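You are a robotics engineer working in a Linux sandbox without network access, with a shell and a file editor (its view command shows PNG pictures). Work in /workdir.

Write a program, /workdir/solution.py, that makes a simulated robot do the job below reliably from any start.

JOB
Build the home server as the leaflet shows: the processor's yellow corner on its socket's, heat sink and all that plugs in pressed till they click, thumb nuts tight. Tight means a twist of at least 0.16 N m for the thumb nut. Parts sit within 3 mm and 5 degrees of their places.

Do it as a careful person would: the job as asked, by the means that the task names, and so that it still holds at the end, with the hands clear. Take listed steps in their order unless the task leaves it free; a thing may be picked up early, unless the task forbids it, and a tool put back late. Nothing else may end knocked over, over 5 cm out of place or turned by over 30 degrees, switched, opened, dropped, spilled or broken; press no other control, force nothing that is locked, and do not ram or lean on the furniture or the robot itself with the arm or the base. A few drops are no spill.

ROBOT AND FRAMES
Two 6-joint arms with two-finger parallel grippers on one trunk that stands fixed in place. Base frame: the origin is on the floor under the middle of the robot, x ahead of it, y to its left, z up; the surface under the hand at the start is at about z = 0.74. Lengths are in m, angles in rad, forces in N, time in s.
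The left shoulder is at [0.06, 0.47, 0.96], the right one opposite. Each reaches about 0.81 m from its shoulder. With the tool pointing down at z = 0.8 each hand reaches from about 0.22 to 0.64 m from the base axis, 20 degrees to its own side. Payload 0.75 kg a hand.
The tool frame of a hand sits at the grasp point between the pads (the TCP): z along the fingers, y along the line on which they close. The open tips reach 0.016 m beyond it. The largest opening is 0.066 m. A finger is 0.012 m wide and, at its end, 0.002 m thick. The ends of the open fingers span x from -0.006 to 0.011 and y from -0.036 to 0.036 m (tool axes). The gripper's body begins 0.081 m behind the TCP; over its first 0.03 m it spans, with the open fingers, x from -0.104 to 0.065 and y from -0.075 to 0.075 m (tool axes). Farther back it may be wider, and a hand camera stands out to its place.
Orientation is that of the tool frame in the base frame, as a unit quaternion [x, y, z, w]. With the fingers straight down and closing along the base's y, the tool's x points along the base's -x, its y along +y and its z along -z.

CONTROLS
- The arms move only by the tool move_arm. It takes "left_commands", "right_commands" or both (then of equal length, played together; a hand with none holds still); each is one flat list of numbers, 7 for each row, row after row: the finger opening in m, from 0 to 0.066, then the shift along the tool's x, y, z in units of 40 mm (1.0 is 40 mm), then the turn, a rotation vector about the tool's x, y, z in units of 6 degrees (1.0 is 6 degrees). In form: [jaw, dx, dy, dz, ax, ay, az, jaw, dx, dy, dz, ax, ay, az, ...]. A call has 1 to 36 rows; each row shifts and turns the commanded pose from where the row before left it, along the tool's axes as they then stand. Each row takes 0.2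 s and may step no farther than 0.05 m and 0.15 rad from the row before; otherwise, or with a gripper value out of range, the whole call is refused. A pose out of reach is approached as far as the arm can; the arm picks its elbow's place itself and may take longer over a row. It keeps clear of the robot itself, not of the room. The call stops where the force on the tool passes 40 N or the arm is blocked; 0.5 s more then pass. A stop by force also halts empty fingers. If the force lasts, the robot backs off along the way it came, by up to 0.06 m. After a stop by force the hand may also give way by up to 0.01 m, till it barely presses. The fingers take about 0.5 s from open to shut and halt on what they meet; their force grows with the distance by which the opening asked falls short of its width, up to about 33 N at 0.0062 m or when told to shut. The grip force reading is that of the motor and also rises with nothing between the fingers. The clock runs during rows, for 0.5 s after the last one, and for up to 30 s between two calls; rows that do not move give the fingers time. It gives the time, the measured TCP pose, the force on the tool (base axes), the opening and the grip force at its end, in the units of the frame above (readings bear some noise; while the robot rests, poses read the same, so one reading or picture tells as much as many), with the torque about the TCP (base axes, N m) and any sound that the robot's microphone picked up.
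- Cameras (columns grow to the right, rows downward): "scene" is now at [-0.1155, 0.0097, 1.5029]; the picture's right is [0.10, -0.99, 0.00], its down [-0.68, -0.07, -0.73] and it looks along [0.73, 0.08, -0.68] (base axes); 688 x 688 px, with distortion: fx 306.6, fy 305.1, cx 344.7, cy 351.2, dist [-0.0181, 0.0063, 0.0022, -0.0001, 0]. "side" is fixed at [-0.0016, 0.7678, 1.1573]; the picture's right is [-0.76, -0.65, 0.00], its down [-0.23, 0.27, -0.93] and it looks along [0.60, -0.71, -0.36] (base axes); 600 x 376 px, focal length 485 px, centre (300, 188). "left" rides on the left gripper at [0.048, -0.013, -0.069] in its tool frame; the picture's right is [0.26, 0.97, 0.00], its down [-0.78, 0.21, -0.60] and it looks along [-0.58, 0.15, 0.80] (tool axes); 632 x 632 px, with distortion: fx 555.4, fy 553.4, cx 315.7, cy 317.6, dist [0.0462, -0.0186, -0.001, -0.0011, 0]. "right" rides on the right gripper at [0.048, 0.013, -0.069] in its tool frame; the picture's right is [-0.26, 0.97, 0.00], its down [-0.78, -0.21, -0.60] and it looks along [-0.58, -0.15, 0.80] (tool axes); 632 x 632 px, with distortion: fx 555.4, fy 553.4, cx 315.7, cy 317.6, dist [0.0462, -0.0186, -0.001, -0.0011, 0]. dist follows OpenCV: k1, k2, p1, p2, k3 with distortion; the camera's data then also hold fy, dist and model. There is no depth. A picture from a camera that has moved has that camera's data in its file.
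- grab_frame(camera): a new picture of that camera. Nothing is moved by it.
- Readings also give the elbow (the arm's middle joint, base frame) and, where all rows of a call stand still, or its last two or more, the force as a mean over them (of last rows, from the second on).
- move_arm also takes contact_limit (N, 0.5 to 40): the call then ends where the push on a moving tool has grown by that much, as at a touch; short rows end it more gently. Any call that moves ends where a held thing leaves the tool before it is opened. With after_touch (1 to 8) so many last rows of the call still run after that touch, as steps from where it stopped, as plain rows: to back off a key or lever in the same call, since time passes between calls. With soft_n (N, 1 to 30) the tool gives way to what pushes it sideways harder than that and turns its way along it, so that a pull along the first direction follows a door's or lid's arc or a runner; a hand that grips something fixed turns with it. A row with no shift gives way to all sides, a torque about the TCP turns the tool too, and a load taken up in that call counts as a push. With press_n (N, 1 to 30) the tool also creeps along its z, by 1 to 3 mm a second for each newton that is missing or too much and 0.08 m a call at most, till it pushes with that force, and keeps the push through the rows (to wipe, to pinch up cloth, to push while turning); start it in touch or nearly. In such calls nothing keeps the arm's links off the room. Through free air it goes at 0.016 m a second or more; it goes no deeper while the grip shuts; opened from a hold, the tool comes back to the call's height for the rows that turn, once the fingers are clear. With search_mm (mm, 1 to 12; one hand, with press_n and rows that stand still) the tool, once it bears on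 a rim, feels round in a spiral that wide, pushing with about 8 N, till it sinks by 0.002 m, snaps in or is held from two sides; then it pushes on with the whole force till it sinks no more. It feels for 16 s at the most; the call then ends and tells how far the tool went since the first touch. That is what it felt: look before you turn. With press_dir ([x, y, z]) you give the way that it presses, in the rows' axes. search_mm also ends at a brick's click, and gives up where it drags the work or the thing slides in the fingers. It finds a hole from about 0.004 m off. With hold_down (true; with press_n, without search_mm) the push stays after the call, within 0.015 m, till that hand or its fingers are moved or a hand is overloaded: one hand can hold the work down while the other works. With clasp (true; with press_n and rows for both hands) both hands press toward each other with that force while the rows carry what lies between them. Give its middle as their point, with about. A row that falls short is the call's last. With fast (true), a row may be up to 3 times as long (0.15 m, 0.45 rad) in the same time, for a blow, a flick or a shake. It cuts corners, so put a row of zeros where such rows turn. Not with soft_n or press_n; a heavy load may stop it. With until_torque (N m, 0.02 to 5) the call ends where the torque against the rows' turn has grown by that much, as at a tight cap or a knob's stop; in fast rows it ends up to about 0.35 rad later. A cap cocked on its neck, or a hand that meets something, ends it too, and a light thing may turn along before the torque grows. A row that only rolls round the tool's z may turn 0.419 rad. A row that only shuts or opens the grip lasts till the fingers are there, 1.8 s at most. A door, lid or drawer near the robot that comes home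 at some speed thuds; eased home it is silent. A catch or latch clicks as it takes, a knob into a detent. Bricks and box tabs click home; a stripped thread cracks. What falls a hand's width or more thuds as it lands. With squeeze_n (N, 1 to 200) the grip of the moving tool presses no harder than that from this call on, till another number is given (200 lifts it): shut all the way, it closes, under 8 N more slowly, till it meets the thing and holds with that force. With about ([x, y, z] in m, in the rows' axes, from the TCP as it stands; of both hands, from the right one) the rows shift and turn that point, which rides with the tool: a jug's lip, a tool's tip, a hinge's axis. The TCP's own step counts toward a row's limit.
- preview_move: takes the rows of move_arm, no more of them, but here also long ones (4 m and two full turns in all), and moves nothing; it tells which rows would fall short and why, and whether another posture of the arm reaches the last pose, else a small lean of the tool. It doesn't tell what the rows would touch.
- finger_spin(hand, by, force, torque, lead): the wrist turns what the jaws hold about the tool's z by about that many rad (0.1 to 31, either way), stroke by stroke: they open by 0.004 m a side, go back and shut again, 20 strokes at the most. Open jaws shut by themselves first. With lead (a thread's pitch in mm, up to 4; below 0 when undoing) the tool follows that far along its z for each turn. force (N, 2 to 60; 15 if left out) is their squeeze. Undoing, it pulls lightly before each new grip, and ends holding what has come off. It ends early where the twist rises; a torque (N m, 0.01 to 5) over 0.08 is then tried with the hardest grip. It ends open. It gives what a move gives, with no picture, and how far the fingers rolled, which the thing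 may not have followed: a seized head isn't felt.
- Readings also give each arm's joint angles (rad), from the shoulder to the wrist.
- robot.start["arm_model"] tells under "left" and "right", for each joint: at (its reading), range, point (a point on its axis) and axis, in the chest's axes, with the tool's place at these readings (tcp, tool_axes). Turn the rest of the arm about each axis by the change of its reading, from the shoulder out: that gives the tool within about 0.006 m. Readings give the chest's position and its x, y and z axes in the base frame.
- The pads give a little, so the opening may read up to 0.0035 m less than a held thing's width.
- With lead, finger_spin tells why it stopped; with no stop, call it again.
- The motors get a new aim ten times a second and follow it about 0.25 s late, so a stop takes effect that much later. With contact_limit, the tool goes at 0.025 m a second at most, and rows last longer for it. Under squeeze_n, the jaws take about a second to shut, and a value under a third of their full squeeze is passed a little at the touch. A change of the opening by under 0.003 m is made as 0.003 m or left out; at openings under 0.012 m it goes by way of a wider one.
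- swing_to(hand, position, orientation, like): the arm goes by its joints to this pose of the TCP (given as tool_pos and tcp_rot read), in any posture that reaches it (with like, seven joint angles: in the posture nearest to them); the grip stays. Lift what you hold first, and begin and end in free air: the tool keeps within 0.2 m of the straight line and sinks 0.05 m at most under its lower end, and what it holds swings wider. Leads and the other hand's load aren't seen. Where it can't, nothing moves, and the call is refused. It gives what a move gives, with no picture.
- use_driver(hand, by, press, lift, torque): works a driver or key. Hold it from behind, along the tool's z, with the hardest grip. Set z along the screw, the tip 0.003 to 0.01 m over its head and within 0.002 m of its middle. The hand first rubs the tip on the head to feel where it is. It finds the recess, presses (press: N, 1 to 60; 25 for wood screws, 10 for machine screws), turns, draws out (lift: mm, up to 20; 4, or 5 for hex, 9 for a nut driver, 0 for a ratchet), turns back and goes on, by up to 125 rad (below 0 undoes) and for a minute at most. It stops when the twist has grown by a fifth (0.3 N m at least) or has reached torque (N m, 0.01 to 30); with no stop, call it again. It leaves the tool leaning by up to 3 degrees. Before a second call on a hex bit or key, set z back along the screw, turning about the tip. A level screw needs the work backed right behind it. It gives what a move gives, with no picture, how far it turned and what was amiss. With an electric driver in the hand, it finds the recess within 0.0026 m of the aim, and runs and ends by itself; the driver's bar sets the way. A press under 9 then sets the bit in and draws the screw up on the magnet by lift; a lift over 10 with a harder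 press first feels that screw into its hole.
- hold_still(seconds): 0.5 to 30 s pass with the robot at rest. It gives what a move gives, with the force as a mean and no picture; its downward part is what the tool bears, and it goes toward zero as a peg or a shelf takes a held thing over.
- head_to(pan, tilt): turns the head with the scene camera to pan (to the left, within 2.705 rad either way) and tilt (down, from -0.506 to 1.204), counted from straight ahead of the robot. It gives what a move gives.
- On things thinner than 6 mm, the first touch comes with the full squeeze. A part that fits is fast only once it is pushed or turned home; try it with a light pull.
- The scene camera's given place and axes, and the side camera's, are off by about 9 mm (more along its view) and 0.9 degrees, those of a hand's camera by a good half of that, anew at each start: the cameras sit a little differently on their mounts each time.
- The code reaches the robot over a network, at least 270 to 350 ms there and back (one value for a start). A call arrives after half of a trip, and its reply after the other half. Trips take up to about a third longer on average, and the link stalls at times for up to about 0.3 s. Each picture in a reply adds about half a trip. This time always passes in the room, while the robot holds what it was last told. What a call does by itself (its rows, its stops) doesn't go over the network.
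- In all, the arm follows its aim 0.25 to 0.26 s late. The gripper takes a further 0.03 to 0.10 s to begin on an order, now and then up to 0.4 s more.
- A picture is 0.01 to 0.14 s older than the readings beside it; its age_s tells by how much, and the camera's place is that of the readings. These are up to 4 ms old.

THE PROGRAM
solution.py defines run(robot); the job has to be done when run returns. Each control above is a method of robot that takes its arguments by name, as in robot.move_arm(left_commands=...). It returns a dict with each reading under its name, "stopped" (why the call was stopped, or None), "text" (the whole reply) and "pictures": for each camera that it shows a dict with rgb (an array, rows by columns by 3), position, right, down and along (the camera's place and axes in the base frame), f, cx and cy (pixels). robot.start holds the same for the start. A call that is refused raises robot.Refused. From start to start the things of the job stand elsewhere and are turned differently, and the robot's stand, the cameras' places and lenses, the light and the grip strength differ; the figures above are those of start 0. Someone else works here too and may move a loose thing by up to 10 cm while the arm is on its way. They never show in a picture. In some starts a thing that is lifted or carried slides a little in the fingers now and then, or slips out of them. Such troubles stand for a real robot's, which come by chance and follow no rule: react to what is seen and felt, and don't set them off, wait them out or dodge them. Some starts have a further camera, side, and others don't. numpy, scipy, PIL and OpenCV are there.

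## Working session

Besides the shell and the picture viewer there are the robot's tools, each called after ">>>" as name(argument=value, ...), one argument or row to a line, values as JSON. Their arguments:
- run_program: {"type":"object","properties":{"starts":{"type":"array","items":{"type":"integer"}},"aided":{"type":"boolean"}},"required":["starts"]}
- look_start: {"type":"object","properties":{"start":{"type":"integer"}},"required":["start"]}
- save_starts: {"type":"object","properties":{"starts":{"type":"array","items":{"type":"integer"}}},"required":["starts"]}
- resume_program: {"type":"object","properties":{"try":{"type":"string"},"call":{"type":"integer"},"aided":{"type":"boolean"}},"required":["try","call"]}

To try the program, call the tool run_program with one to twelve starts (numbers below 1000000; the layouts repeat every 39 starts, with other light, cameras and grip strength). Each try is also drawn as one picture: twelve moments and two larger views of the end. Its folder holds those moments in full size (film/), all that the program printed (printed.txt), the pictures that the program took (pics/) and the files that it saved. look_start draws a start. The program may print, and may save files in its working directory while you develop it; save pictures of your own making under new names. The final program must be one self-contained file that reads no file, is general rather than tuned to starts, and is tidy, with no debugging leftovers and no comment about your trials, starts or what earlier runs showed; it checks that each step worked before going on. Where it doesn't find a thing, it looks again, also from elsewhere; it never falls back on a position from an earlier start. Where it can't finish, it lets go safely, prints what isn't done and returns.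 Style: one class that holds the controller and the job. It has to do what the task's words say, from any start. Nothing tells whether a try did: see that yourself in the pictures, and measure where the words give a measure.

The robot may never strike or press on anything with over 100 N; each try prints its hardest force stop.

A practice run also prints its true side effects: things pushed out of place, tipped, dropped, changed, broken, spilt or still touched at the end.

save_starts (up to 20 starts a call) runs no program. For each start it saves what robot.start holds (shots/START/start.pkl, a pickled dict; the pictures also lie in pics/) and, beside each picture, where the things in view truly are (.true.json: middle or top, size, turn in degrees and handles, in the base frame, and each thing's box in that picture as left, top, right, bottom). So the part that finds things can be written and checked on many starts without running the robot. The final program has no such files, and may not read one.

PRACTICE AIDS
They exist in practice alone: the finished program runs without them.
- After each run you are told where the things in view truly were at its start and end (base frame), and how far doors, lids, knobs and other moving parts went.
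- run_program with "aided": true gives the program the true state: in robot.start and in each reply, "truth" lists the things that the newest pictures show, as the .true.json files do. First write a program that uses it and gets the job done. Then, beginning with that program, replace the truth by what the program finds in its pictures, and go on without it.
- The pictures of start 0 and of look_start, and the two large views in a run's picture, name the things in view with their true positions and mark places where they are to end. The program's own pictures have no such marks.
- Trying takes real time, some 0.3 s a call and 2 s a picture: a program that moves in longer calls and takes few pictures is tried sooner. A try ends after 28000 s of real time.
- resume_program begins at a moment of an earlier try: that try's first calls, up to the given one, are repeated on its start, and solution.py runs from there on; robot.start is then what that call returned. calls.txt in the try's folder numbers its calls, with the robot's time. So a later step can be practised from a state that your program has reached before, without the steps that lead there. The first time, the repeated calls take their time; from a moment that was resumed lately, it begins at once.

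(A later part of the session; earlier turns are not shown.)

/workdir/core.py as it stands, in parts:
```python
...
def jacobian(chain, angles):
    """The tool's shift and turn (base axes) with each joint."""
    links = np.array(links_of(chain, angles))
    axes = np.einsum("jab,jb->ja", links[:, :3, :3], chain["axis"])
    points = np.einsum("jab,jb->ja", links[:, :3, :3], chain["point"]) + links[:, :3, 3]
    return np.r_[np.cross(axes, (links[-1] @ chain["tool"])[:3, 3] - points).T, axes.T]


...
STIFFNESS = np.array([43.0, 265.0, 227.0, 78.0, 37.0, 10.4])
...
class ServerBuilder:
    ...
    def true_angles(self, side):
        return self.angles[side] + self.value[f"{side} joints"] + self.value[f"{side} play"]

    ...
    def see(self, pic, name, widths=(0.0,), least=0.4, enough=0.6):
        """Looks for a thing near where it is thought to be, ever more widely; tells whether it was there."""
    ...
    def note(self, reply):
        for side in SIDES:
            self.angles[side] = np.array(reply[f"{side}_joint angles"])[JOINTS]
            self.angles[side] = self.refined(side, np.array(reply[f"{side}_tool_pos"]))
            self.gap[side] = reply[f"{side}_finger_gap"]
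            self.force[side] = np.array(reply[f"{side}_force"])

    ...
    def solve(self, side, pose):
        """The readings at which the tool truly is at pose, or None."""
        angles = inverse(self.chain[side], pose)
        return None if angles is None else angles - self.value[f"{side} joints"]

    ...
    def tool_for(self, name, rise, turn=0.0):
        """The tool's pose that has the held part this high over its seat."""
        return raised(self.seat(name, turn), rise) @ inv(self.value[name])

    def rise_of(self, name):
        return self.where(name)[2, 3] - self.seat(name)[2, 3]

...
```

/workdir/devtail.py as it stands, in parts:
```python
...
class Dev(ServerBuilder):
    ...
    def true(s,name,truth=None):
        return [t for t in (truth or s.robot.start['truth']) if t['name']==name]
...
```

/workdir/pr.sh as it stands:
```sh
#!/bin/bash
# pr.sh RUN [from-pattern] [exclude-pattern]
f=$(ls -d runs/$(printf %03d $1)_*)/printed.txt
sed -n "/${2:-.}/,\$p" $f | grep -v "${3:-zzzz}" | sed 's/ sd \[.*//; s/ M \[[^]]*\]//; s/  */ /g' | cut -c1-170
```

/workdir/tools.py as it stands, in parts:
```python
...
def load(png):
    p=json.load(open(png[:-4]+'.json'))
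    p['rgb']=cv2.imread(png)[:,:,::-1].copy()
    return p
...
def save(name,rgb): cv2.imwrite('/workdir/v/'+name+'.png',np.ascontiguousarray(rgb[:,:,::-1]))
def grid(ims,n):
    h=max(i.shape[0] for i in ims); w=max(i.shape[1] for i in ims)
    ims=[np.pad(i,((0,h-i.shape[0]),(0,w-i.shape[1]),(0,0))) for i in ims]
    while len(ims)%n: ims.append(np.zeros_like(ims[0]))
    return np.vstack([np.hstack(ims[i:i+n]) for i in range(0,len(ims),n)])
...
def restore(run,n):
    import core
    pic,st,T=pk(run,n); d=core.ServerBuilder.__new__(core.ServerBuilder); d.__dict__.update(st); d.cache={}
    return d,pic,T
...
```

>>> resume_program(
  try="014_start7",
  call=115,
  aided=true,
)

```text
start 7: the program ran to its end; ended at 618 s after 187 calls; force stops 1, the hardest at 40 N; side effects: none; picture: runs/017_start7/film.png
truly, at the start (base frame, m): server chassis middle [0.443, 0.079, 0.81], turned -78.0 degrees; processor middle [0.429, 0.278, 0.758], turned -91.0 degrees; spacer tube middle [0.551, -0.117, 0.803], turned -88.0 degrees; spacer tube middle [0.553, -0.177, 0.803], turned -88.0 degrees; spacer tube middle [0.554, -0.237, 0.803], turned -88.0 degrees; spacer tube middle [0.556, -0.297, 0.803], turned -88.0 degrees; clear cover middle [0.405, -0.211, 0.771], turned -88.0 degrees; heat sink middle [0.331, 0.435, 0.759], turned -91.0 degrees; memory module middle [0.431, 0.458, 0.762], turned -91.0 degrees; memory module middle [0.431, 0.418, 0.762], turned -91.0 degrees; boot stick middle [0.524, 0.277, 0.765], turned -91.0 degrees; network card middle [0.43, 0.378, 0.775], turned -91.0 degrees; controller card middle [0.429, 0.338, 0.777], turned -91.0 degrees; red drive middle [0.525, 0.377, 0.797], turned -91.0 degrees;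 yellow drive middle [0.526, 0.457, 0.797], turned -91.0 degrees; blue drive middle [0.524, 0.337, 0.797], turned -91.0 degrees
truly, at the end (base frame, m): server chassis middle [0.443, 0.079, 0.81], turned -78.0 degrees; spacer tube middle [0.551, -0.117, 0.803], turned -88.0 degrees; spacer tube middle [0.553, -0.177, 0.803], turned -88.0 degrees; spacer tube middle [0.554, -0.237, 0.803], turned -88.0 degrees; spacer tube middle [0.556, -0.297, 0.803], turned -88.0 degrees; clear cover middle [0.405, -0.211, 0.771], turned -88.0 degrees; heat sink middle [0.393, 0.122, 0.781], turned -78.0 degrees; memory module middle [0.405, 0.063, 0.774], turned -78.0 degrees; memory module middle [0.411, 0.036, 0.774], turned -78.0 degrees; boot stick middle [0.468, 0.162, 0.777], turned -78.0 degrees; network card middle [0.417, 0.008, 0.787], turned -78.0 degrees; controller card middle [0.497, 0.017, 0.79], turned -78.0 degrees; red drive middle [0.474, 0.131, 0.81], turned -78.0 degrees; yellow drive middle [0.48, 0.104, 0.81], turned -78.0 degrees; blue drive middle [0.485, 0.076, 0.81], turned -78.0 degrees; silver drive middle [0.491, 0.049, 0.811], turned -78.0 degrees
0.30 count 52 move [-0.6  1.5  0.5  0.2 -0.0  0.1] sd [0.2 0.1 0.2 0.1 0.0 0.1]
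[275 t572 r185]  pic 59 left  red drive share 0.43 count 33 move [-0.0 -2.2 -1.3 -0.1 -0.6  0.2] sd [0.4 0.4 0.4 0.2 0.2 0.3]
[277 t576 r186]  settle 2 [ -4.3  -0.2 -17.5  -1.1   0.6   0.3] -> [ 1.3 -1.0  2.6 -0.2  0.0  0.0]
[282 t583 r188]  settle 4 [-2.6 -0.6 -2.3 -0.1  0.5 -0.0] -> [-2.4  0.4 -2.8  0.5  0.6 -0.1]
[284 t587 r190] picked F [-0.8  0.1 -6.8] gap 5.9 
[286 t595 r195]  pic 60 left  chassis share 0.63 count 130 move [ 0.7  0.6  0.8  0.1 -0.1  0.0] sd [0.1 0.1 0.2 0.1 0.0 0.1]
[287 t595 r196]  pic 61 right chassis share 0.72 count 274 move [ 0.0  0.1  0.5  0.0 -0.0 -0.0] sd [0.2 0.1 0.2 0.0 0.0 0.0]
[287 t595 r196]  pic 61 right red drive share 0.90 count 137 move [-0.4 -2.6  0.1  0.0  0.1 -0.3] sd [0.7 0.3 0.3 0.2 0.3 0.6]
[287 t595 r196]  pic 61 right red drive share 0.91 count 137 move [-1.2 -2.5  0.2  0.2  0.5 -0.3] sd [0.7 0.3 0.3 0.2 0.3 0.6]
[288 t598 r197]  settle 1 [ 4.6 -0.4 -4.1  0.1 -0.6  0.5] -> [ 1.4  0.7 -0.2  0.2  0.2  0.2]
[289 t598 r198]  pic 62 left  chassis share 0.63 count 139 move [ 0.4  0.2  0.4  0.0 -0.0 -0.0] sd [0.1 0.1 0.2 0.1 0.0 0.1]
[293 t605 r201]  settle 4 [ 1.7  0.7 -1.7  0.1  0.1  0.2] -> [ 0.1  0.6  2.9 -0.0  0.4 -0.3]
[293 t605 r201] lined F [ 1.  -0.2  1.3] gap 5.9 [ 0.8  0.5 31.6  0.4 -0.1  0.3]
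   truth red drive [0.474, 0.13, 0.841] -78.0 0 in chassis [-43.4  40.9 101.0]
[294 t606 r202]  bear [0. 0. 0.] F [-12.8  10.7  -0.3] M [-0.08, -0.1, 0.15] [-1.0 -0.3 28.2  0.1  0.4  0.1]
[295 t608 r203]  bear [-0. -0. -4.] F [-3.9  3.6  2.3] M [0.0, 0.02, -0.07] [-1.1  0.1 23.2  0.0  0.6  0.1]
[296 t610 r204]  bear [-0. -0. -3.] F [ 2.  -1.   3.6] M [0.14, 0.1, -0.1] [-0.7  0.9  8.3  0.4  0.2  0.1]
[297 t611 r205]  bear [ -0.  -0. -10.] F [ 1.4 -0.1  5.1] M [0.0, 0.0, -0.07] [-2.2  0.1  1.3  0.1  0.7  0.1]
   !call 298 move_arm None {'heard': 'snap'}
[298 t613 r206]  bear [ -0.  -0. -18.] F [-4.   4.  19.1] M [-0.11, -0.13, -0.1] [-1.0  1.4 -0.3  0.2  0.5  0.1]
[301 t618 r209] left F [ 2.1 -2.3 -5.2] gap 15.1 [0.0 0.0 0.0 0.0 0.0 0.0]
[302 t618 r210]  pic 63 right chassis share 0.72 count 276 move [ 0.0  0.1  0.4  0.0 -0.0 -0.0] sd [0.2 0.1 0.2 0.0 0.0 0.0]
[302 t618 r210]  pic 63 right red drive share 0.91 count 157 move [-0.7  0.4  0.1  0.2  0.2 -0.6] sd [0.9 0.5 0.7 0.3 0.7 0.6]
   truth red drive [0.474, 0.131, 0.81] -78.0 0 in chassis [-44.4  41.1  70.0]
[302 t618 r210] MARK done
[ 5.  23.7 19.3  4.   0.   8. ]
[302 t618 r210] end
```

```bash
cd /workdir; ./pr.sh 17 'MARK' 'tray share\|settle 0\|settle 1\|chassis share 0.[5-9]' | head -130
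```

```text
[116 t254 r1] MARK controller card
[116 t254 r1] == controller card merit 1.05 grip [ -0.0 -10.4 59.2] [ 0. 0.3 -1. ] [-0. -1. -0.3]
[118 t260 r5] pic 30 left controller card share 0.77 count 68 move [ 0.1 0.1 -0.1 -0.0 -0.2 -0.1]
[122 t268 r8] picked F [-0.2 0.9 -8.2] gap 3.8 
[126 t278 r16] pic 32 right controller card share 0.85 count 53 move [-0.0 -0.1 0.7 0.1 -0.0 -0.1]
[126 t278 r17] pic 32 right controller card share 0.85 count 53 move [ 0.5 -0.2 1.2 0.2 -0.0 -0.2]
[129 t284 r20] settle 3 [ 1.9 -2.3 -2.0 -0.2 -0.4 -0.4] -> [-0.2 0.1 -1.6 0.3 -0.1 0.0]
[132 t287 r23] settle 2 [ 0.1 0.1 -3.6 0.3 -0.1 0.0] -> [-0.2 0.3 -0.6 0.2 -0.4 -0.2]
[132 t287 r23] lined F [-16.3 19.1 0.3] gap 3.8 [ 0.5 -0.3 19.0 -0.5 -0.1 0.2]
 truth controller card [0.497, 0.016, 0.807] -78.0 0 in chassis [72.9 39.7 67.0]
[133 t289 r24] bear [0. 0. 0.] F [-8.7 10.1 1.5] [ 0.1 -0.3 12.5 -0.6 0.1 0.1]
[134 t291 r25] bear [-0. -0. -4.] F [-4. 5.3 3.2] [-0.5 -0.1 8.6 -0.6 0.2 0.0]
[135 t292 r26] bear [ -0. -0. -10.] F [-6.9 8.8 8.3] [-0.7 0.2 4.0 -0.7 0.4 -0.0]
 !call 136 move_arm None {'heard': 'snap'}
[136 t294 r27] bear [ -0. -0. -18.] F [-2.4 3. 15.8] [-0.6 -0.2 0.4 -0.7 0.3 -0.3]
[139 t299 r30] left F [ 9.9 -12.9 -3.3] gap 12.7 [0.0 0.0 0.0 0.0 0.0 0.0]
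[140 t299 r31] pic 34 right controller card share 0.84 count 131 move [ 0.8 -0.5 1.3 -0.1 -1.1 -0.1]
 truth controller card [0.497, 0.017, 0.79] -79.0 1 in chassis [71.9 39.9 50.0]
[140 t299 r31] MARK network card
[140 t299 r32] == network card merit 1.46 grip [ 0.0 3.0 54.0] [ 0. 0. -1.] [-0. 1. 0.]
[143 t312 r37] pic 35 left network card share 0.80 count 66 move [ 0.1 -0.0 0.0 -0.0 0.0 0.0]
[145 t316 r38] settle 2 [ -8.6 1.4 -21.4 -0.1 1.0 0.6] -> [0.7 0.6 1.5 0.4 0.4 0.0]
[148 t321 r40] picked F [-0.6 0.6 -6.6] gap 3.8 
[152 t332 r48] pic 37 right network card share 0.51 count 36 move [-0.2 -0.3 0.3 0.0 0.1 -0.4]
[152 t332 r49] pic 37 right network card share 0.52 count 37 move [-0.5 -0.3 -0.0 0.2 0.1 -0.7]
[156 t339 r53] settle 4 [ 7.2 2.0 -3.6 -0.2 -0.7 0.8] -> [ 1.2 0.0 2.7 -1.0 0.9 -0.2]
[161 t346 r57] settle 4 [ 1.2 0.7 0.4 -0.9 0.9 -0.2] -> [ 1.4 0.2 4.0 -0.9 1.0 -0.1]
[161 t346 r57] lined F [ 9.1 -11.2 1.1] gap 3.8 [-0.7 -0.3 14.5 1.2 0.7 0.1]
 truth network card [0.416, 0.008, 0.8] -78.0 1 in chassis [ 63.8 -41.2 60.0]
[162 t347 r58] bear [0. 0. 0.] F [ 8.4 -10.5 3.1] [-0.0 0.4 11.5 1.4 0.5 -0.2]
[163 t349 r59] bear [-0. -0. -4.] F [ 3.6 -3.5 2.8] [-0.1 0.6 8.1 1.4 0.4 -0.2]
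[164 t350 r60] bear [ -0. -0. -10.] F [ 8.3 -9.6 9.4] [-0.6 0.4 3.8 1.3 0.4 -0.1]
 !call 165 move_arm None {'heard': 'snap'}
[165 t352 r61] bear [ -0. -0. -18.] F [-3.7 6.1 16.1] [-0.8 0.9 0.5 1.1 0.5 0.0]
[168 t357 r64] left F [-0.2 1.2 -5.4] gap 12.7 [0.0 0.0 0.0 0.0 0.0 0.0]
[169 t357 r65] pic 39 right network card share 0.90 count 125 move [ 0.1 -0.4 0.5 -0.2 1.1 0.3]
 truth network card [0.417, 0.007, 0.787] -78.0 1 in chassis [ 65.0 -40.4 47.0]
[169 t357 r65] MARK boot stick
[169 t357 r66] == boot stick merit 1.23 grip [ 2.1 -0.0 41.4] [-0.3 0. -1. ] [ 1. -0. -0.3]
[172 t372 r71] pic 40 left boot stick share 0.28 count 19 move [ 0.2 0.2 0.0 0.0 -0.0 -0.0]
[176 t379 r73] settle 4 [ -6.3 -0.9 -13.0 0.2 0.2 -0.6] -> [ 0.7 0.1 3.7 1.6 -0.4 -0.2]
[181 t386 r75] settle 4 [-2.7 6.8 -5.6 0.5 0.8 0.7] -> [ 0.2 0.4 -0.1 -1.8 -0.1 0.1]
[183 t390 r76] picked F [ 1.9 -1.2 -6.1] gap 16.7 
[185 t398 r82] pic 41 left boot stick share 0.44 count 16 move [-2.2 0.2 0.0 -0.3 1.4 0.0]
[185 t398 r82] pic 41 left boot stick share 0.43 count 15 move [-2.4 0.3 0.6 0.2 2.8 0.4]
[187 t400 r84] pic 42 left boot stick share 0.67 count 23 move [-0.1 -0.0 0.1 -0.0 0.1 -0.0]
[187 t400 r84] pic 42 left boot stick share 0.71 count 24 move [-0.2 0.0 0.4 0.0 1.0 0.4]
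[187 t400 r84] lined F [ 3.4 -1. 3. ] gap 16.7 [ 0.7 -0.1 12.9 -0.1 0.4 -0.1]
 truth boot stick [0.468, 0.16, 0.791] -78.0 1 in chassis [-74.0 41.3 51.0]
[188 t403 r85] bear [0. 0. 0.] F [11.8 -9.7 6.6] [-0.9 -0.3 5.1 0.2 0.3 0.0]
[189 t404 r86] bear [-0. -0. -4.] F [-2.2 2.9 9.2] [-0.9 -0.4 5.1 0.3 0.1 -0.0]
[190 t408 r89] bear [ 2. 0. -4.] F [ 2.5 -1.4 9.2] [-0.9 0.4 3.5 0.6 -0.1 0.2]
[191 t410 r90] bear [ -0. -0. -10.] F [ 3.7 -2.9 15.2] [-0.8 0.4 2.7 0.7 -0.2 0.1]
 !call 192 move_arm None {'heard': 'snap'}
[192 t411 r91] bear [ -0. -0. -18.] F [-1.1 2.3 20.8] [-1.0 0.6 -0.6 1.0 -0.5 -0.1]
[195 t416 r93] left F [-1. 1.1 -6.5] gap 25.9 [0.0 0.0 0.0 0.0 0.0 0.0]
[196 t416 r94] pic 43 right boot stick share 0.76 count 55 move [ 0.1 0.0 -0.1 0.6 0.1 -0.1]
 truth boot stick [0.468, 0.162, 0.777] -78.0 0 in chassis [-76.0 41.7 37.0]
[196 t416 r94] MARK grey drive
[196 t416 r94] == grey drive merit 1.41 grip [-0.0 1.6 99.2] [ 0. 0.3 -1. ] [-0. -1. -0.3]
[198 t425 r98] pic 44 left grey drive share 0.69 count 54 move [ 0.0 -0.2 0.1 -0.1 -0.1 -0.1]
[200 t429 r99] settle 2 [ -1.9 1.6 -18.4 0.1 0.5 0.1] -> [ 0.0 -1.5 1.4 -0.6 0.1 0.0]
[203 t434 r101] settle 2 [-1.5 -0.1 -2.2 -0.2 0.1 -0.1] -> [ 0.8 -0.0 1.8 -0.2 -0.4 0.1]
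[205 t437 r103] picked F [ 0.4 -0.8 -7.1] gap 5.9 
[209 t447 r110] pic 46 right grey drive share 0.80 count 122 move [ 0.2 -0.1 0.0 -0.1 -0.1 -0.0]
[209 t447 r110] pic 46 right grey drive share 0.80 count 122 move [ 0.2 -0.1 0.1 -0.1 -0.1 -0.0]
[212 t452 r113] lined F [ 12.6 -15.2 -0.8] gap 5.9 [ 0.9 0.5 36.6 0.1 -0.3 -0.1]
[213 t454 r113] bear [0. 0. 0.] F [ 12.8 -14.8 0.7] [ 1.4 1.3 29.8 0.2 -0.5 -0.1]
[214 t456 r115] bear [-0. -0. -4.] F [ 13.8 -15.6 0.5] [-0.3 0.1 25.3 -0.3 -0.4 0.2]
[215 t457 r116] bear [-0. -0. -3.] F [ 14.4 -15.9 -0.3] [-0.3 -0.1 9.6 -0.3 -0.8 -0.2]
[216 t459 r117] bear [-0. -0. -3.] F [ 13.8 -15.2 0.6] [-0.1 -0.4 4.1 -0.4 -1.1 0.1]
[217 t460 r118] bear [ -0. -0. -10.] F [ 6.8 -7.6 6.7] [-0.1 -0.4 3.9 -0.3 -1.2 0.0]
[218 t462 r119] bear [ -0. -0. -18.] F [ 12.3 -14.5 12. ] [ 0.6 -0.3 1.4 -0.3 -1.5 0.2]
[219 t464 r120] bear [ -0. -0. -25.] F [ 10.9 -12.3 19.1] [ 0.8 -0.1 1.2 -0.3 -1.6 0.1]
[220 t465 r121] bear [ -0. -0. -30.] F [ 15.3 -17.5 22.7] [ 0.9 0.0 1.1 -0.2 -1.8 0.0]
 !call 221 move_arm stopped in row 3 (left hand): the force on the tool passed its limit at 40 N (the readings are from after the {'stopped in row 3 (left hand)': 'the fo
[221 t467 r122] bear [ -0. -0. -35.] F [ 18.3 -20.1 28.3] [ 1.1 -0.1 1.4 -0.1 -1.8 0.2]
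[224 t471 r125] left F [-0.1 -0.4 -5.9] gap 15.1 [0.0 0.0 0.0 0.0 0.0 0.0]
[225 t471 r126] pic 48 right grey drive share 0.88 count 135 move [-0.3 -0.5 2.3 -0.1 0.8 0.1]
[225 t471 r126] MARK blue drive
[225 t471 r126] == blue drive merit 0.83 grip [ 0.0 2.3 99.3] [ 0. 0.1 -1. ] [-0. -1. -0.1]
[227 t477 r129] pic 49 left blue drive share 0.42 count 23 move [ 0.0 -0.0 -0.0 0.0 0.0 0.0]
[231 t484 r132] picked F [-1. 1.1 -6.8] gap 5.9 
[235 t494 r139] pic 51 right blue drive share 0.89 count 111 move [-0.0 -0.8 -0.4 -0.1 0.1 0.1]
[235 t494 r139] pic 51 right blue drive share 0.89 count 110 move [-0.3 -0.9 -0.4 -0.2 0.1 0.3]
[237 t497 r141] lined F [-3.1 2.8 2.5] gap 5.9 [-0.8 -0.5 36.3 -0.0 0.6 -0.2]
 truth blue drive [0.485, 0.076, 0.846] -79.0 0 in chassis [ 11.7 40.5 106.0]
[238 t500 r142] bear [0. 0. 0.] F [ 6.1 -6.3 7. ] [ 0.2 0.6 27.3 0.3 0.3 0.1]
[239 t502 r144] bear [-0. -0. -3.] F [ 0.8 -0.9 6.4] [-0.6 -0.7 9.4 0.2 0.1 -0.1]
[240 t503 r145] bear [-0. -0. -3.] F [ 2.5 -1.6 3.6] [-0.2 -0.5 2.0 0.2 0.2 -0.0]
[241 t505 r146] bear [ -0. -0. -10.] F [ 3.8 -4.2 14.5] [ 0.1 -0.2 0.9 0.2 0.1 0.2]
 !call 242 move_arm None {'heard': 'snap'}
[242 t506 r147] bear [ -0. -0. -18.] F [ 4.3 -4.1 22.8] [-0.2 0.9 -0.3 0.3 0.0 0.3]
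[245 t511 r150] left F [-1. 1.2 -6.3] gap 15.1 [0.0 0.0 0.0 0.0 0.0 0.0]
[246 t511 r151] pic 53 right blue drive share 0.89 count 129 move [-0.3 -0.5 -0.0 -0.4 -0.2 0.4]
 truth blue drive [0.485, 0.076, 0.81] -78.0 0 in chassis [11.7 40.5 70.0]
[246 t511 r151] MARK yellow drive
[246 t511 r151] == yellow drive merit 0.83 grip [ 0.0 3.0 99.0] [ 0. 0. -1.] [-0. -1. 0.]
[248 t518 r154] pic 54 left yellow drive share 0.77 count 56 move [-0.1 -0.3 -0.2 -0.0 -0.1 0.1]
[253 t527 r158] picked F [-0.4 -1.1 -6.3] gap 5.9 
[257 t538 r165] pic 56 right yellow drive share 0.84 count 109 move [ 0.0 -1.5 -0.3 -0.1 -0.0 0.0]
[257 t538 r165] pic 56 right yellow drive share 0.81 count 113 move [-0.0 -1.5 -0.4 -0.1 -0.1 -0.3]
[263 t547 r169] settle 4 [-0.3 -0.0 -0.3 0.5 -0.8 -0.0] -> [-2.2 -1.4 1.2 -0.0 -0.2 0.2]
[263 t547 r169] lined F [-2.3 1.2 0.3] gap 5.9 [-1.0 2.3 33.3 -0.2 0.0 -0.2]
 truth yellow drive [0.482, 0.105, 0.843] -79.0 0 in chassis [-17.3 43.6 103.0]
[264 t549 r170] bear [0. 0. 0.] F [ 9. -8. 6.7] [-0.0 2.8 29.9 -0.0 -0.2 -0.3]
[265 t550 r171] bear [-0. -0. -4.] F [ 7. -5.5 8.4] [ 0.2 2.8 29.8 0.0 -0.2 -0.3]
[266 t554 r174] bear [ 2. 0. -4.] F [-3.8 2.9 0.6] [-0.6 -2.0 23.1 -0.7 0.1 -0.4]
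[267 t556 r175] bear [-0. -0. -3.] F [ 5.5 -4.9 2.4] [-0.7 -1.4 4.4 -0.1 -0.1 -0.2]
[268 t558 r176] bear [ -0. -0. -10.] F [ 1.9 -0.9 9.4] [-0.6 -0.9 1.3 -0.0 -0.2 -0.0]
 !call 269 move_arm None {'heard': 'snap'}
[269 t559 r178] bear [ -0. -0. -18.] F [ 2.8 -1.3 18.8] [ 0.3 0.6 -0.4 0.3 -0.3 -0.1]
[272 t565 r180] left F [-0.4 0. -6.2] gap 15.1 [0.0 0.0 0.0 0.0 0.0 0.0]
[273 t565 r181] pic 58 right yellow drive share 0.94 count 143 move [ 0.9 -0.9 0.8 -0.6 -0.1 0.5]
 truth yellow drive [0.48, 0.104, 0.81] -78.0 0 in chassis [-16.8 41.4 70.0]
[273 t565 r181] MARK red drive
[273 t565 r182] == red drive merit 0.83 grip [ 0.0 3.0 99.0] [ 0. 0. -1.] [-0. -1. 0.]
[275 t572 r185] pic 59 left red drive share 0.43 count 33 move [-0.0 -2.2 -1.3 -0.1 -0.6 0.2]
[277 t576 r186] settle 2 [ -4.3 -0.2 -17.5 -1.1 0.6 0.3] -> [ 1.3 -1.0 2.6 -0.2 0.0 0.0]
[282 t583 r188] settle 4 [-2.6 -0.6 -2.3 -0.1 0.5 -0.0] -> [-2.4 0.4 -2.8 0.5 0.6 -0.1]
[284 t587 r190] picked F [-0.8 0.1 -6.8] gap 5.9 
[287 t595 r196] pic 61 right red drive share 0.90 count 137 move [-0.4 -2.6 0.1 0.0 0.1 -0.3]
[287 t595 r196] pic 61 right red drive share 0.91 count 137 move [-1.2 -2.5 0.2 0.2 0.5 -0.3]
[293 t605 r201] settle 4 [ 1.7 0.7 -1.7 0.1 0.1 0.2] -> [ 0.1 0.6 2.9 -0.0 0.4 -0.3]
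[293 t605 r201] lined F [ 1. -0.2 1.3] gap 5.9 [ 0.8 0.5 31.6 0.4 -0.1 0.3]
 truth red drive [0.474, 0.13, 0.841] -78.0 0 in chassis [-43.4 40.9 101.0]
[294 t606 r202] bear [0. 0. 0.] F [-12.8 10.7 -0.3] [-1.0 -0.3 28.2 0.1 0.4 0.1]
[295 t608 r203] bear [-0. -0. -4.] F [-3.9 3.6 2.3] [-1.1 0.1 23.2 0.0 0.6 0.1]
[296 t610 r204] bear [-0. -0. -3.] F [ 2. -1. 3.6] [-0.7 0.9 8.3 0.4 0.2 0.1]
[297 t611 r205] bear [ -0. -0. -10.] F [ 1.4 -0.1 5.1] [-2.2 0.1 1.3 0.1 0.7 0.1]
```

```bash
cd /workdir; cat > t2.py <<'E'
from tools import *; from core import *; import pickle
np.set_printoptions(suppress=True,precision=1,linewidth=200)
log=pickle.load(open('runs/017_start7/log.pkl','rb'))
def show(pn,name,a,b):
    d,p,T=restore(17,pn); d.see(p,'chassis'); print(name,'slack',d.slack['left']*1000,'sag',d.sag['left']*1000,'q',np.round(d.angles['left'],2).tolist())
    for n in range(a,b+1):
        k,arg,r=log[n-116]
        if k=='grab_frame': continue
        d.note(r); rise=d.rise_of(name); ideal=d.solve('left',d.tool_for(name,rise))
        J=jacobian(d.chain['left'],d.true_angles('left')); tau=-J.T@np.r_[r['left_mean force'] if 'left_mean force' in r else r['left_force'],r['left_moment']]
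        print(n,'rise %.1f'%(rise*1000),'q-ideal',(d.angles['left']-ideal)*1000,'tau',tau,'tau/K',tau/STIFFNESS*1000)
show(47,'grey drive',212,222); show(52,'blue drive',237,243)
E
python3 t2.py
```

```text
grey drive slack [ 6.2 22.  11.8  4.   0.   8. ] sag [ -1.1 -30.3 -15.2  -6.3  -1.6   1.1] q [0.86, 0.9, 0.73, -0.24, 1.35, 1.11]
212 rise 36.5 q-ideal [-0.7 -2.8  5.3  1.4 -7.6 -0.7] tau [-1.   1.2  4.3  0.1  4.1 -0. ] tau/K [-23.2   4.4  18.8   0.7 112.1  -4.8]
213 rise 29.8 q-ideal [ -1.   -5.5  11.    0.3 -15.    1.4] tau [-1.   1.8  4.3  0.   3.7  0.1] tau/K [-24.4   6.7  19.    0.2 100.7   8. ]
214 rise 25.2 q-ideal [ -4.2  -7.6  13.5   7.8 -10.3   0.2] tau [-1.   2.   4.8  0.2  4.1  0.1] tau/K [-23.2   7.5  20.9   3.2 111.4   8.8]
215 rise 9.5 q-ideal [ -5.7 -18.1  33.8  10.6 -26.8  -3.6] tau [-0.9  1.9  4.9  0.3  4.2  0. ] tau/K [-20.2   7.   21.8   3.4 113.6   4.7]
216 rise 4.0 q-ideal [ -7.  -22.8  42.7  13.8 -34.2   0.8] tau [-0.9  2.3  5.   0.4  3.9  0.1] tau/K [-19.8   8.7  22.    4.6 105.5  10.3]
217 rise 3.9 q-ideal [ -7.1 -25.4  47.7  13.8 -38.4   0.7] tau [-0.6  4.8  4.4  0.5  2.   0.2] tau/K [-13.6  18.1  19.5   6.3  54.2  19.1]
218 rise 1.4 q-ideal [ -8.  -28.9  54.6  16.  -46.4   3. ] tau [-1.1  8.9  8.4  0.8  3.9  0.1] tau/K [-26.7  33.8  36.9  10.2 104.7  11.6]
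219 rise 1.2 q-ideal [ -8.2 -30.4  57.7  16.  -49.8   2.9] tau [-0.7 12.9 10.   1.   3.5  0. ] tau/K [-16.4  48.6  44.1  13.2  95.1   2.4]
220 rise 1.1 q-ideal [ -8.5 -34.2  65.5  15.8 -57.2   2.8] tau [-1.1 15.8 12.9  1.2  4.9 -0. ] tau/K [-25.1  59.5  56.9  15.8 133.7  -3.1]
221 rise 1.4 q-ideal [ -7.5 -36.4  69.9  14.1 -60.7   8. ] tau [-1.  19.7 15.9  1.6  6.  -0. ] tau/K [-22.3  74.2  69.9  20.4 163.   -1.3]
222 rise 1.5 q-ideal [ -7.5 -36.5  70.3  14.  -61.1   8.2] tau [-0.1  0.1 -0.4  0.1 -0.5  0. ] tau/K [ -1.3   0.4  -1.8   0.9 -12.3   1.3]
blue drive slack [ 5.  25.2 11.7  4.   0.   8. ] sag [  0.5 -36.3 -16.5  -2.1  -5.8   0.7] q [0.79, 0.85, 0.82, -0.12, 1.39, 1.03]
238 rise 27.2 q-ideal [  3.5   5.7 -10.5  -7.9   7.    5.3] tau [-0.4  4.4  3.9  0.1  1.5  0.1] tau/K [-9.7 16.7 17.2  1.9 40.9 12.7]
239 rise 9.3 q-ideal [ 2.9 -4.9  9.3 -5.1 -4.5  3.3] tau [-0.1  3.9  2.4  0.2  0.4  0.1] tau/K [-3.2 14.6 10.4  2.6 11.3  7.9]
240 rise 1.9 q-ideal [ 2.8 -0.4  0.7 -4.6  1.2  2.9] tau [0.2 2.3 1.7 0.3 0.5 0.1] tau/K [ 4.8  8.6  7.7  4.4 14.4 12.5]
241 rise 0.8 q-ideal [ 2.6 -1.   1.9 -4.5 -1.2  7.6] tau [-0.4  8.5  5.5  0.2  0.9  0.1] tau/K [-8.7 32.2 24.3  2.9 25.5 11.7]
242 rise -0.4 q-ideal [ 0.8 -1.   2.1 -4.7 -2.7  7.2] tau [-0.  13.6  8.3  0.5  1.3 -0. ] tau/K [-0.4 51.2 36.8  6.  34.5 -1. ]
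243 rise -0.0 q-ideal [ 1.  -1.8  3.5 -4.6 -3.4  7.3] tau [0.1 0.6 0.7 0.2 0.3 0.1] tau/K [2.7 2.3 3.1 2.4 7.8 9.6]
```

```bash
cd /workdir; python3 -c "
from tools import *
ims=[cv2.imread('runs/017_start7/o%03d.jpg'%n)[:,:,::-1] for n in (59,49,40,41,37,61)]
save('a',grid(ims,3))"
```

```text
(no output)
```

View /workdir/v/a.png

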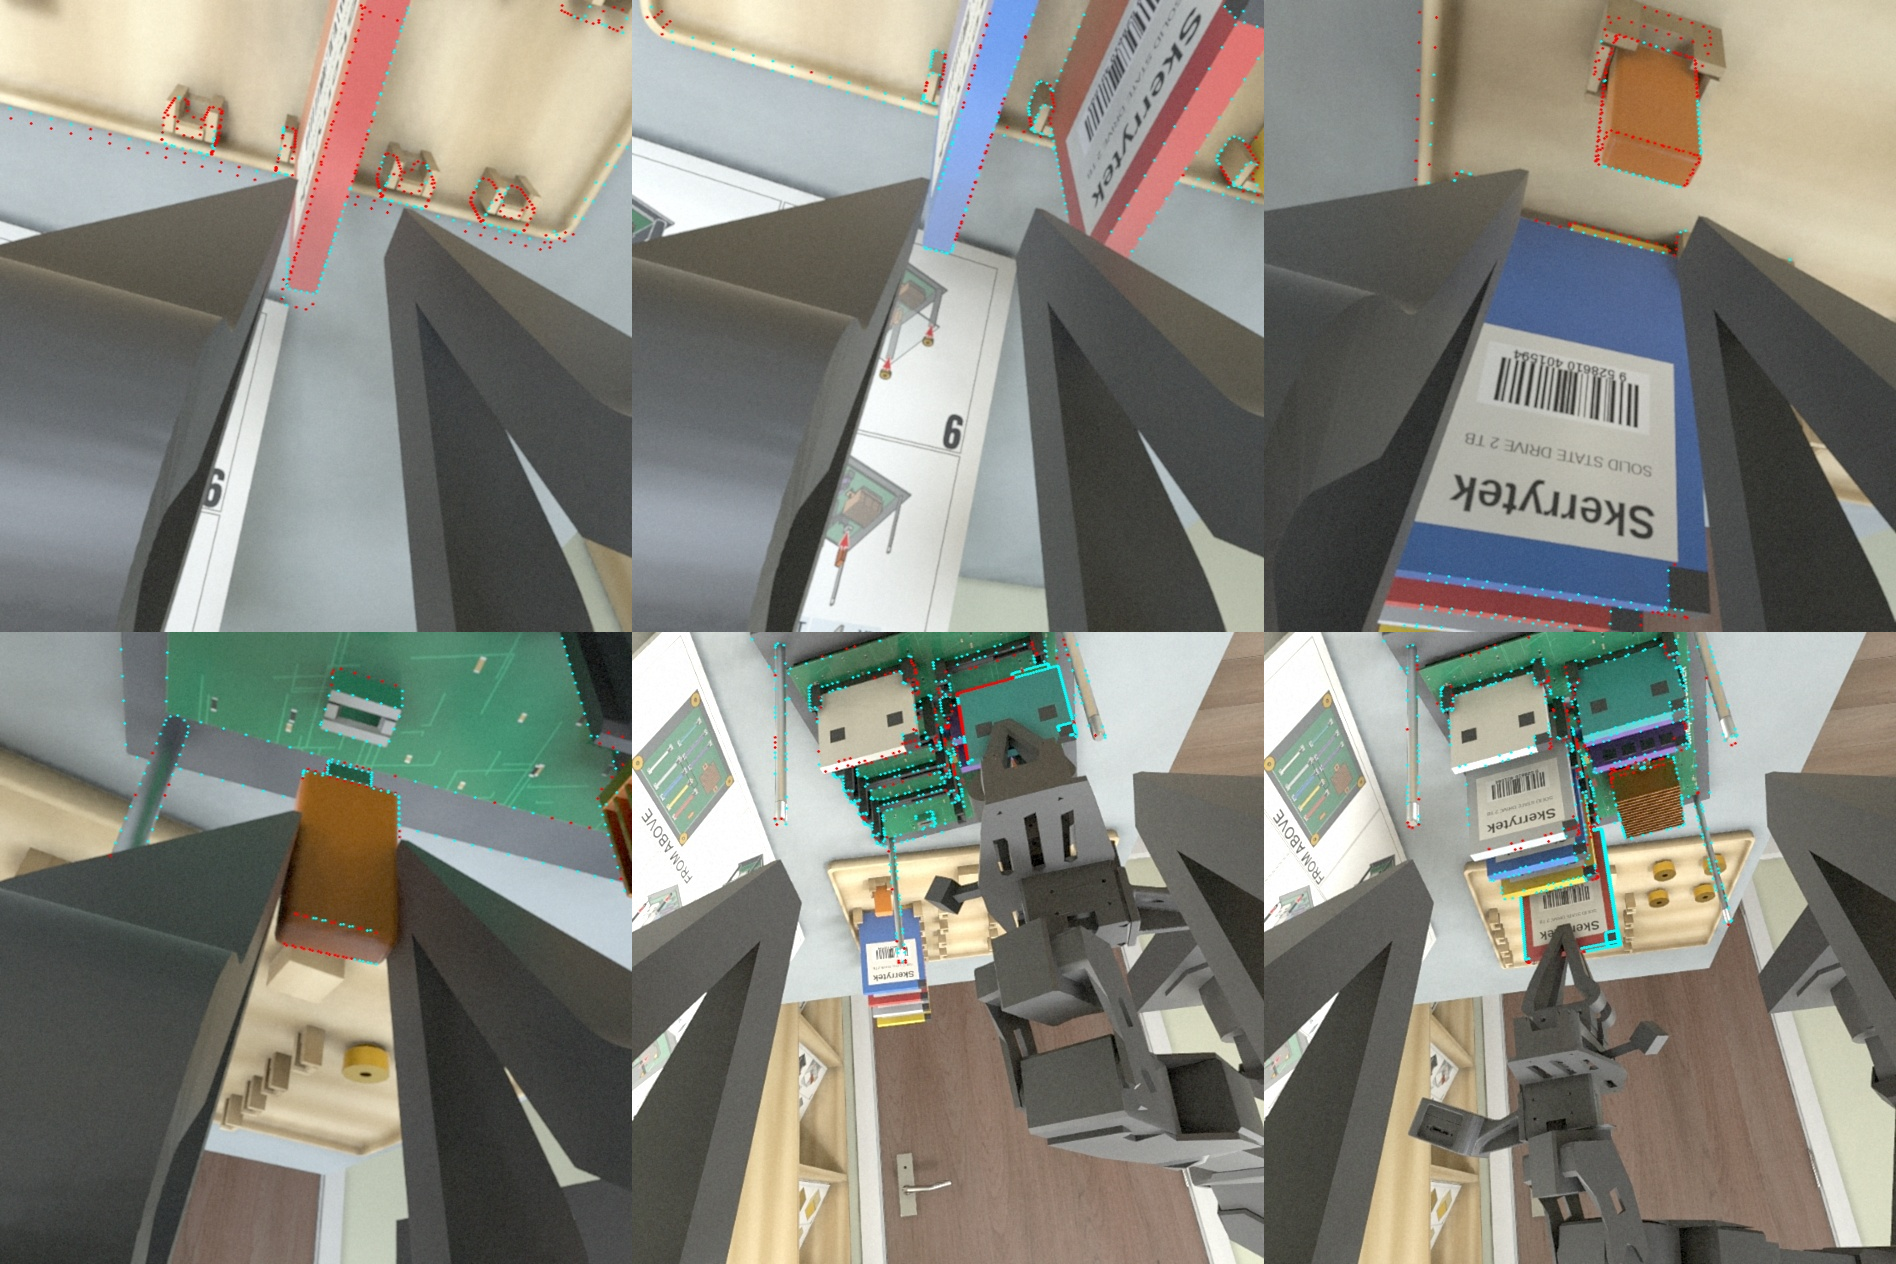

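```bash
cd /workdir; cat > t2.py <<'E'
import pickle,json,glob,numpy as np
for s in range(39):
    T={}
    for f in glob.glob(f'shots/{s}/pics/*.true.json'):
        j=json.load(open(f)); j=j if isinstance(j,list) else j.get('things',j)
        for t in j: T.setdefault(t['name'],[]); T[t['name']]+= [t] if not any(np.allclose(t['centre'],u['centre']) for u in T[t['name']]) else []
    g=lambda n:T.get(n,[{'centre':[np.nan]*3,'yaw':np.nan}])[0]
    c,p,v=g('server chassis'),g('processor'),g('clear cover'); tb=sorted([t['centre'][:2] for t in T.get('spacer tube',[])],key=lambda p:-p[1])
    print(s,'ch',c['centre'][:2],c['yaw'],'cpu',p['centre'][:2],p['yaw'],'cov',v['centre'],v['yaw'],'tube',tb[:1],tb[-1:],len(tb))
E
python3 t2.py; head -c 1500 m5.py
```

```text
0 ch [0.502, 0.087] -87.0 cpu [0.5, 0.27] -90.0 cov [0.445, -0.193, 0.771] -93.0 tube [[0.597, -0.11]] [[0.589, -0.29]] 4
1 ch [0.458, -0.068] -90.0 cpu [0.444, 0.131] -92.0 cov [0.394, -0.359, 0.771] -90.0 tube [[0.542, -0.269]] [[0.542, -0.449]] 4
2 ch [0.475, 0.04] -90.0 cpu [0.5, 0.22] -90.0 cov [0.411, -0.28, 0.771] -79.0 tube [[0.593, -0.151]] [[0.587, -0.331]] 4
3 ch [0.501, 0.028] -93.0 cpu [0.488, 0.231] -88.0 cov [0.42, -0.328, 0.771] 76.0 tube [[0.596, -0.161]] [[0.596, -0.341]] 4
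4 ch [0.465, 0.086] -86.0 cpu [0.442, 0.283] -87.0 cov [0.411, -0.182, 0.771] -90.0 tube [[0.559, -0.092]] [[0.559, -0.272]] 4
5 ch [0.483, 0.034] -84.0 cpu [0.488, 0.226] -90.0 cov [0.448, -0.274, 0.771] -97.0 tube [[0.58, -0.156]] [[0.588, -0.336]] 4
6 ch [0.455, -0.075] -165.0 cpu [0.502, 0.129] -85.0 cov [0.455, -0.345, 0.771] -90.0 tube [[0.603, -0.255]] [[0.603, -0.435]] 4
7 ch [0.443, 0.079] -78.0 cpu [0.429, 0.278] -91.0 cov [0.405, -0.211, 0.771] -88.0 tube [[0.551, -0.117]] [[0.556, -0.297]] 4
8 ch [0.435, 0.032] -85.0 cpu [0.502, 0.23] -85.0 cov [0.447, -0.246, 0.771] -89.0 tube [[0.593, -0.153]] [[0.597, -0.333]] 4
9 ch [0.503, 0.076] -95.0 cpu [0.499, 0.281] -87.0 cov [0.429, -0.227, 0.771] -178.0 tube [[0.579, -0.106]] [[0.593, -0.285]] 4
10 ch [0.382, 0.027] 98.0 cpu [0.428, 0.233] -97.0 cov [0.418, -0.246, 0.771] 91.0 tube [[0.553, -0.155]] [[0.553, -0.335]] 4
11 ch [0.499, -0.02] -174.0 cpu [0.5, 0.17] -90.0 cov [0.454, -0.284, 0.771] -91.0 tube [[0.603, -0.196]] [[0.601, -0.375]] 4
12 ch [0.532, 0.028] -83.0 cpu [0.526, 0.224] -92.0 cov [0.468, -0.33, 0.771] -172.0 tube [[0.635, -0.167]] [[0.639, -0.347]] 4
13 ch [0.513, -0.132] 172.0 cpu [0.483, 0.082] -92.0 cov [0.461, -0.4, 0.771] -90.0 tube [[0.609, -0.311]] [[0.609, -0.491]] 4
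14 ch [0.432, -0.067] -85.0 cpu [0.426, 0.122] -91.0 cov [0.374, -0.416, 0.771] -90.0 tube [[0.555, -0.27]] [[0.543, -0.45]] 4
15 ch [0.534, -0.127] 10.0 cpu [0.533, 0.075] -92.0 cov [0.498, -0.399, 0.771] -89.0 tube [[0.643, -0.306]] [[0.648, -0.486]] 4
16 ch [0.46, -0.017] -97.0 cpu [0.45, 0.17] -90.0 cov [0.333, -0.318, 0.771] -104.0 tube [[0.526, -0.214]] [[0.521, -0.394]] 4
17 ch [0.465, -0.07] -90.0 cpu [0.45, 0.12] -90.0 cov [0.376, -0.334, 0.771] -92.0 tube [[0.526, -0.248]] [[0.521, -0.428]] 4
18 ch [0.522, 0.076] -95.0 cpu [0.549, 0.282] -88.0 cov [0.477, -0.196, 0.771] -90.0 tube [[0.625, -0.107]] [[0.624, -0.287]] 4
19 ch [0.488, 0.025] 14.0 cpu [0.542, 0.229] -84.0 cov [0.486, -0.252, 0.771] -87.0 tube [[0.628, -0.154]] [[0.638, -0.334]] 4
20 ch [0.419, 0.035] 13.0 cpu [0.451, 0.224] -88.0 cov [0.36, -0.296, 0.771] 92.0 tube [[0.553, -0.155]] [[0.553, -0.335]] 4
21 ch [0.542, 0.078] -93.0 cpu [0.55, 0.28] -84.0 cov [0.5, -0.198, 0.771] -92.0 tube [[0.651, -0.114]] [[0.644, -0.294]] 4
22 ch [0.419, 0.032] -173.0 cpu [0.428, 0.233] -96.0 cov [0.408, -0.243, 0.771] -90.0 tube [[0.556, -0.153]] [[0.556, -0.333]] 4
23 ch [0.517, 0.072] -94.0 cpu [0.492, 0.277] -87.0 cov [0.455, -0.195, 0.771] -90.0 tube [[0.603, -0.105]] [[0.603, -0.285]] 4
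24 ch [0.472, 0.078] -95.0 cpu [0.491, 0.272] -87.0 cov [0.419, -0.236, 0.771] -174.0 tube [[0.601, -0.12]] [[0.587, -0.299]] 4
25 ch [0.415, -0.024] -178.0 cpu [0.436, 0.171] -88.0 cov [0.362, -0.305, 0.771] 177.0 tube [[0.545, -0.19]] [[0.546, -0.37]] 4
26 ch [0.461, -0.026] 7.0 cpu [0.5, 0.17] -90.0 cov [0.458, -0.305, 0.771] -89.0 tube [[0.604, -0.212]] [[0.608, -0.392]] 4
27 ch [0.481, -0.119] 15.0 cpu [0.54, 0.073] -91.0 cov [0.46, -0.436, 0.771] -176.0 tube [[0.625, -0.316]] [[0.631, -0.496]] 4
28 ch [0.545, 0.078] -88.0 cpu [0.523, 0.279] -93.0 cov [0.505, -0.314, 0.769] -94.0 tube [[0.653, -0.105]] [[0.653, -0.285]] 4
29 ch [0.446, -0.021] -85.0 cpu [0.449, 0.172] -89.0 cov [0.362, -0.327, 0.771] -86.0 tube [[0.547, -0.21]] [[0.553, -0.39]] 4
30 ch [0.515, -0.07] -90.0 cpu [0.5, 0.12] -90.0 cov [0.431, -0.398, 0.771] 87.0 tube [[0.592, -0.244]] [[0.593, -0.424]] 4
31 ch [0.518, 0.034] -85.0 cpu [0.478, 0.227] -93.0 cov [0.446, -0.25, 0.771] -90.0 tube [[0.594, -0.159]] [[0.595, -0.339]] 4
32 ch [0.454, -0.019] -83.0 cpu [0.428, 0.18] -95.0 cov [0.405, -0.295, 0.771] -90.0 tube [[0.553, -0.205]] [[0.553, -0.385]] 4
33 ch [0.379, -0.115] -96.0 cpu [0.402, 0.082] -90.0 cov [0.346, -0.408, 0.771] -90.0 tube [[0.494, -0.317]] [[0.494, -0.497]] 4
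34 ch [0.377, -0.025] -86.0 cpu [0.4, 0.17] -90.0 cov [0.33, -0.309, 0.771] -166.0 tube [[0.503, -0.205]] [[0.503, -0.385]] 4
35 ch [0.404, -0.019] -89.0 cpu [0.4, 0.17] -90.0 cov [0.357, -0.302, 0.771] -90.0 tube [[0.505, -0.212]] [[0.506, -0.392]] 4
36 ch [0.479, 0.061] -5.0 cpu [0.502, 0.273] -91.0 cov [0.462, -0.193, 0.771] -91.0 tube [[0.61, -0.105]] [[0.609, -0.285]] 4
37 ch [0.452, -0.067] -94.0 cpu [0.442, 0.131] -87.0 cov [0.408, -0.36, 0.771] -88.0 tube [[0.553, -0.265]] [[0.559, -0.445]] 4
38 ch [0.445, -0.125] -86.0 cpu [0.446, 0.073] -91.0 cov [0.392, -0.428, 0.771] -90.0 tube [[0.554, -0.314]] [[0.555, -0.494]] 4
from m2 import *
WOOD=(190,165,115); GLASS=(140,135,108)
par=dict(tx=130,ty=150,tz=12,tw=3.5,tcx=0,tcy=40,cz=22,hx=102,hy=82,hr=4,gx=30,gy=6,gz=44,ry=45,rx=95,rw=5,tr=7,tty=148,t0=-90,t1=-30,t2=30,t3=90,bore=3.5,gcx=0,gcy=0,rcy=0)
def make(p):
    g=type('o',(),p)
    B=[box(g.tcx-g.tx+2,g.tcx+g.tx-2,g.tcy-g.ty+2,g.tcy+g.ty-2,0,4,WOOD,0)]
    for s in(-1,1):
        B.append(box(g.tcx+s*g.tx,g.tcx+s*(g.tx-g.tw),g.tcy-g.ty+6,g.tcy+g.ty-6,0,g.tz,WOOD,0.5))
        B.append(box(g.tcx-g.tx+6,g.tcx+g.tx-6,g.tcy+s*g.ty,g.tcy+s*(g.ty-g.tw),0,g.tz,WOOD,0.5))
        for u in(-1,1): B.append(rod(s*g.hx,u*g.hy,g.hr,g.cz-1,g.cz+0.05,WOOD))
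        B.append(box(-g.rx,g.rx,g.rcy+s*g.ry-g.rw,g.rcy+s*g.ry+g.rw,18,18.01,WOOD,0))
    B.append(box(-115,115,-95,95,g.cz-0.3,g.cz,GLASS))
    B.append(box(g.gcx-g.gx,g.gcx+g.gx,g.gcy-g.gy,g.gcy+g.gy,g.cz,g.gz,SHINY))
    for x in (g.t0,g.t1,g.t2,g.t3):
        B.append(rod(x,g.tty,g.tr,4,122,(60,60,62))); B.append(rod(x,g.tty,g.bore,121,122.05,(10,10,10)))
    return B
if __name__=='__main__':
    Tc=frame([0.357,-0.302,0.74],rot('z',-90*DEG))
    pics=[pk(4,i) for i in range(7,13)]+[pk(6,22)]
    M=solid(make(par)); poses=[]; use=[]
    for p in pics:
        fingermask(p); T=inv(camera_pose(p))@Tc
        f=seek(p,M,T,pdoubt(T,8,2)); print(round(f['share'],2),round(f['count']),np.round(untwist(T@inv(f['pose']))/([MM]*3+[DEG]*3),1))
        if f['share']>0.2: poses.append(f['pose']); use.append(p)
    par,poses=bundle(make,par,[k for k in par if k
```

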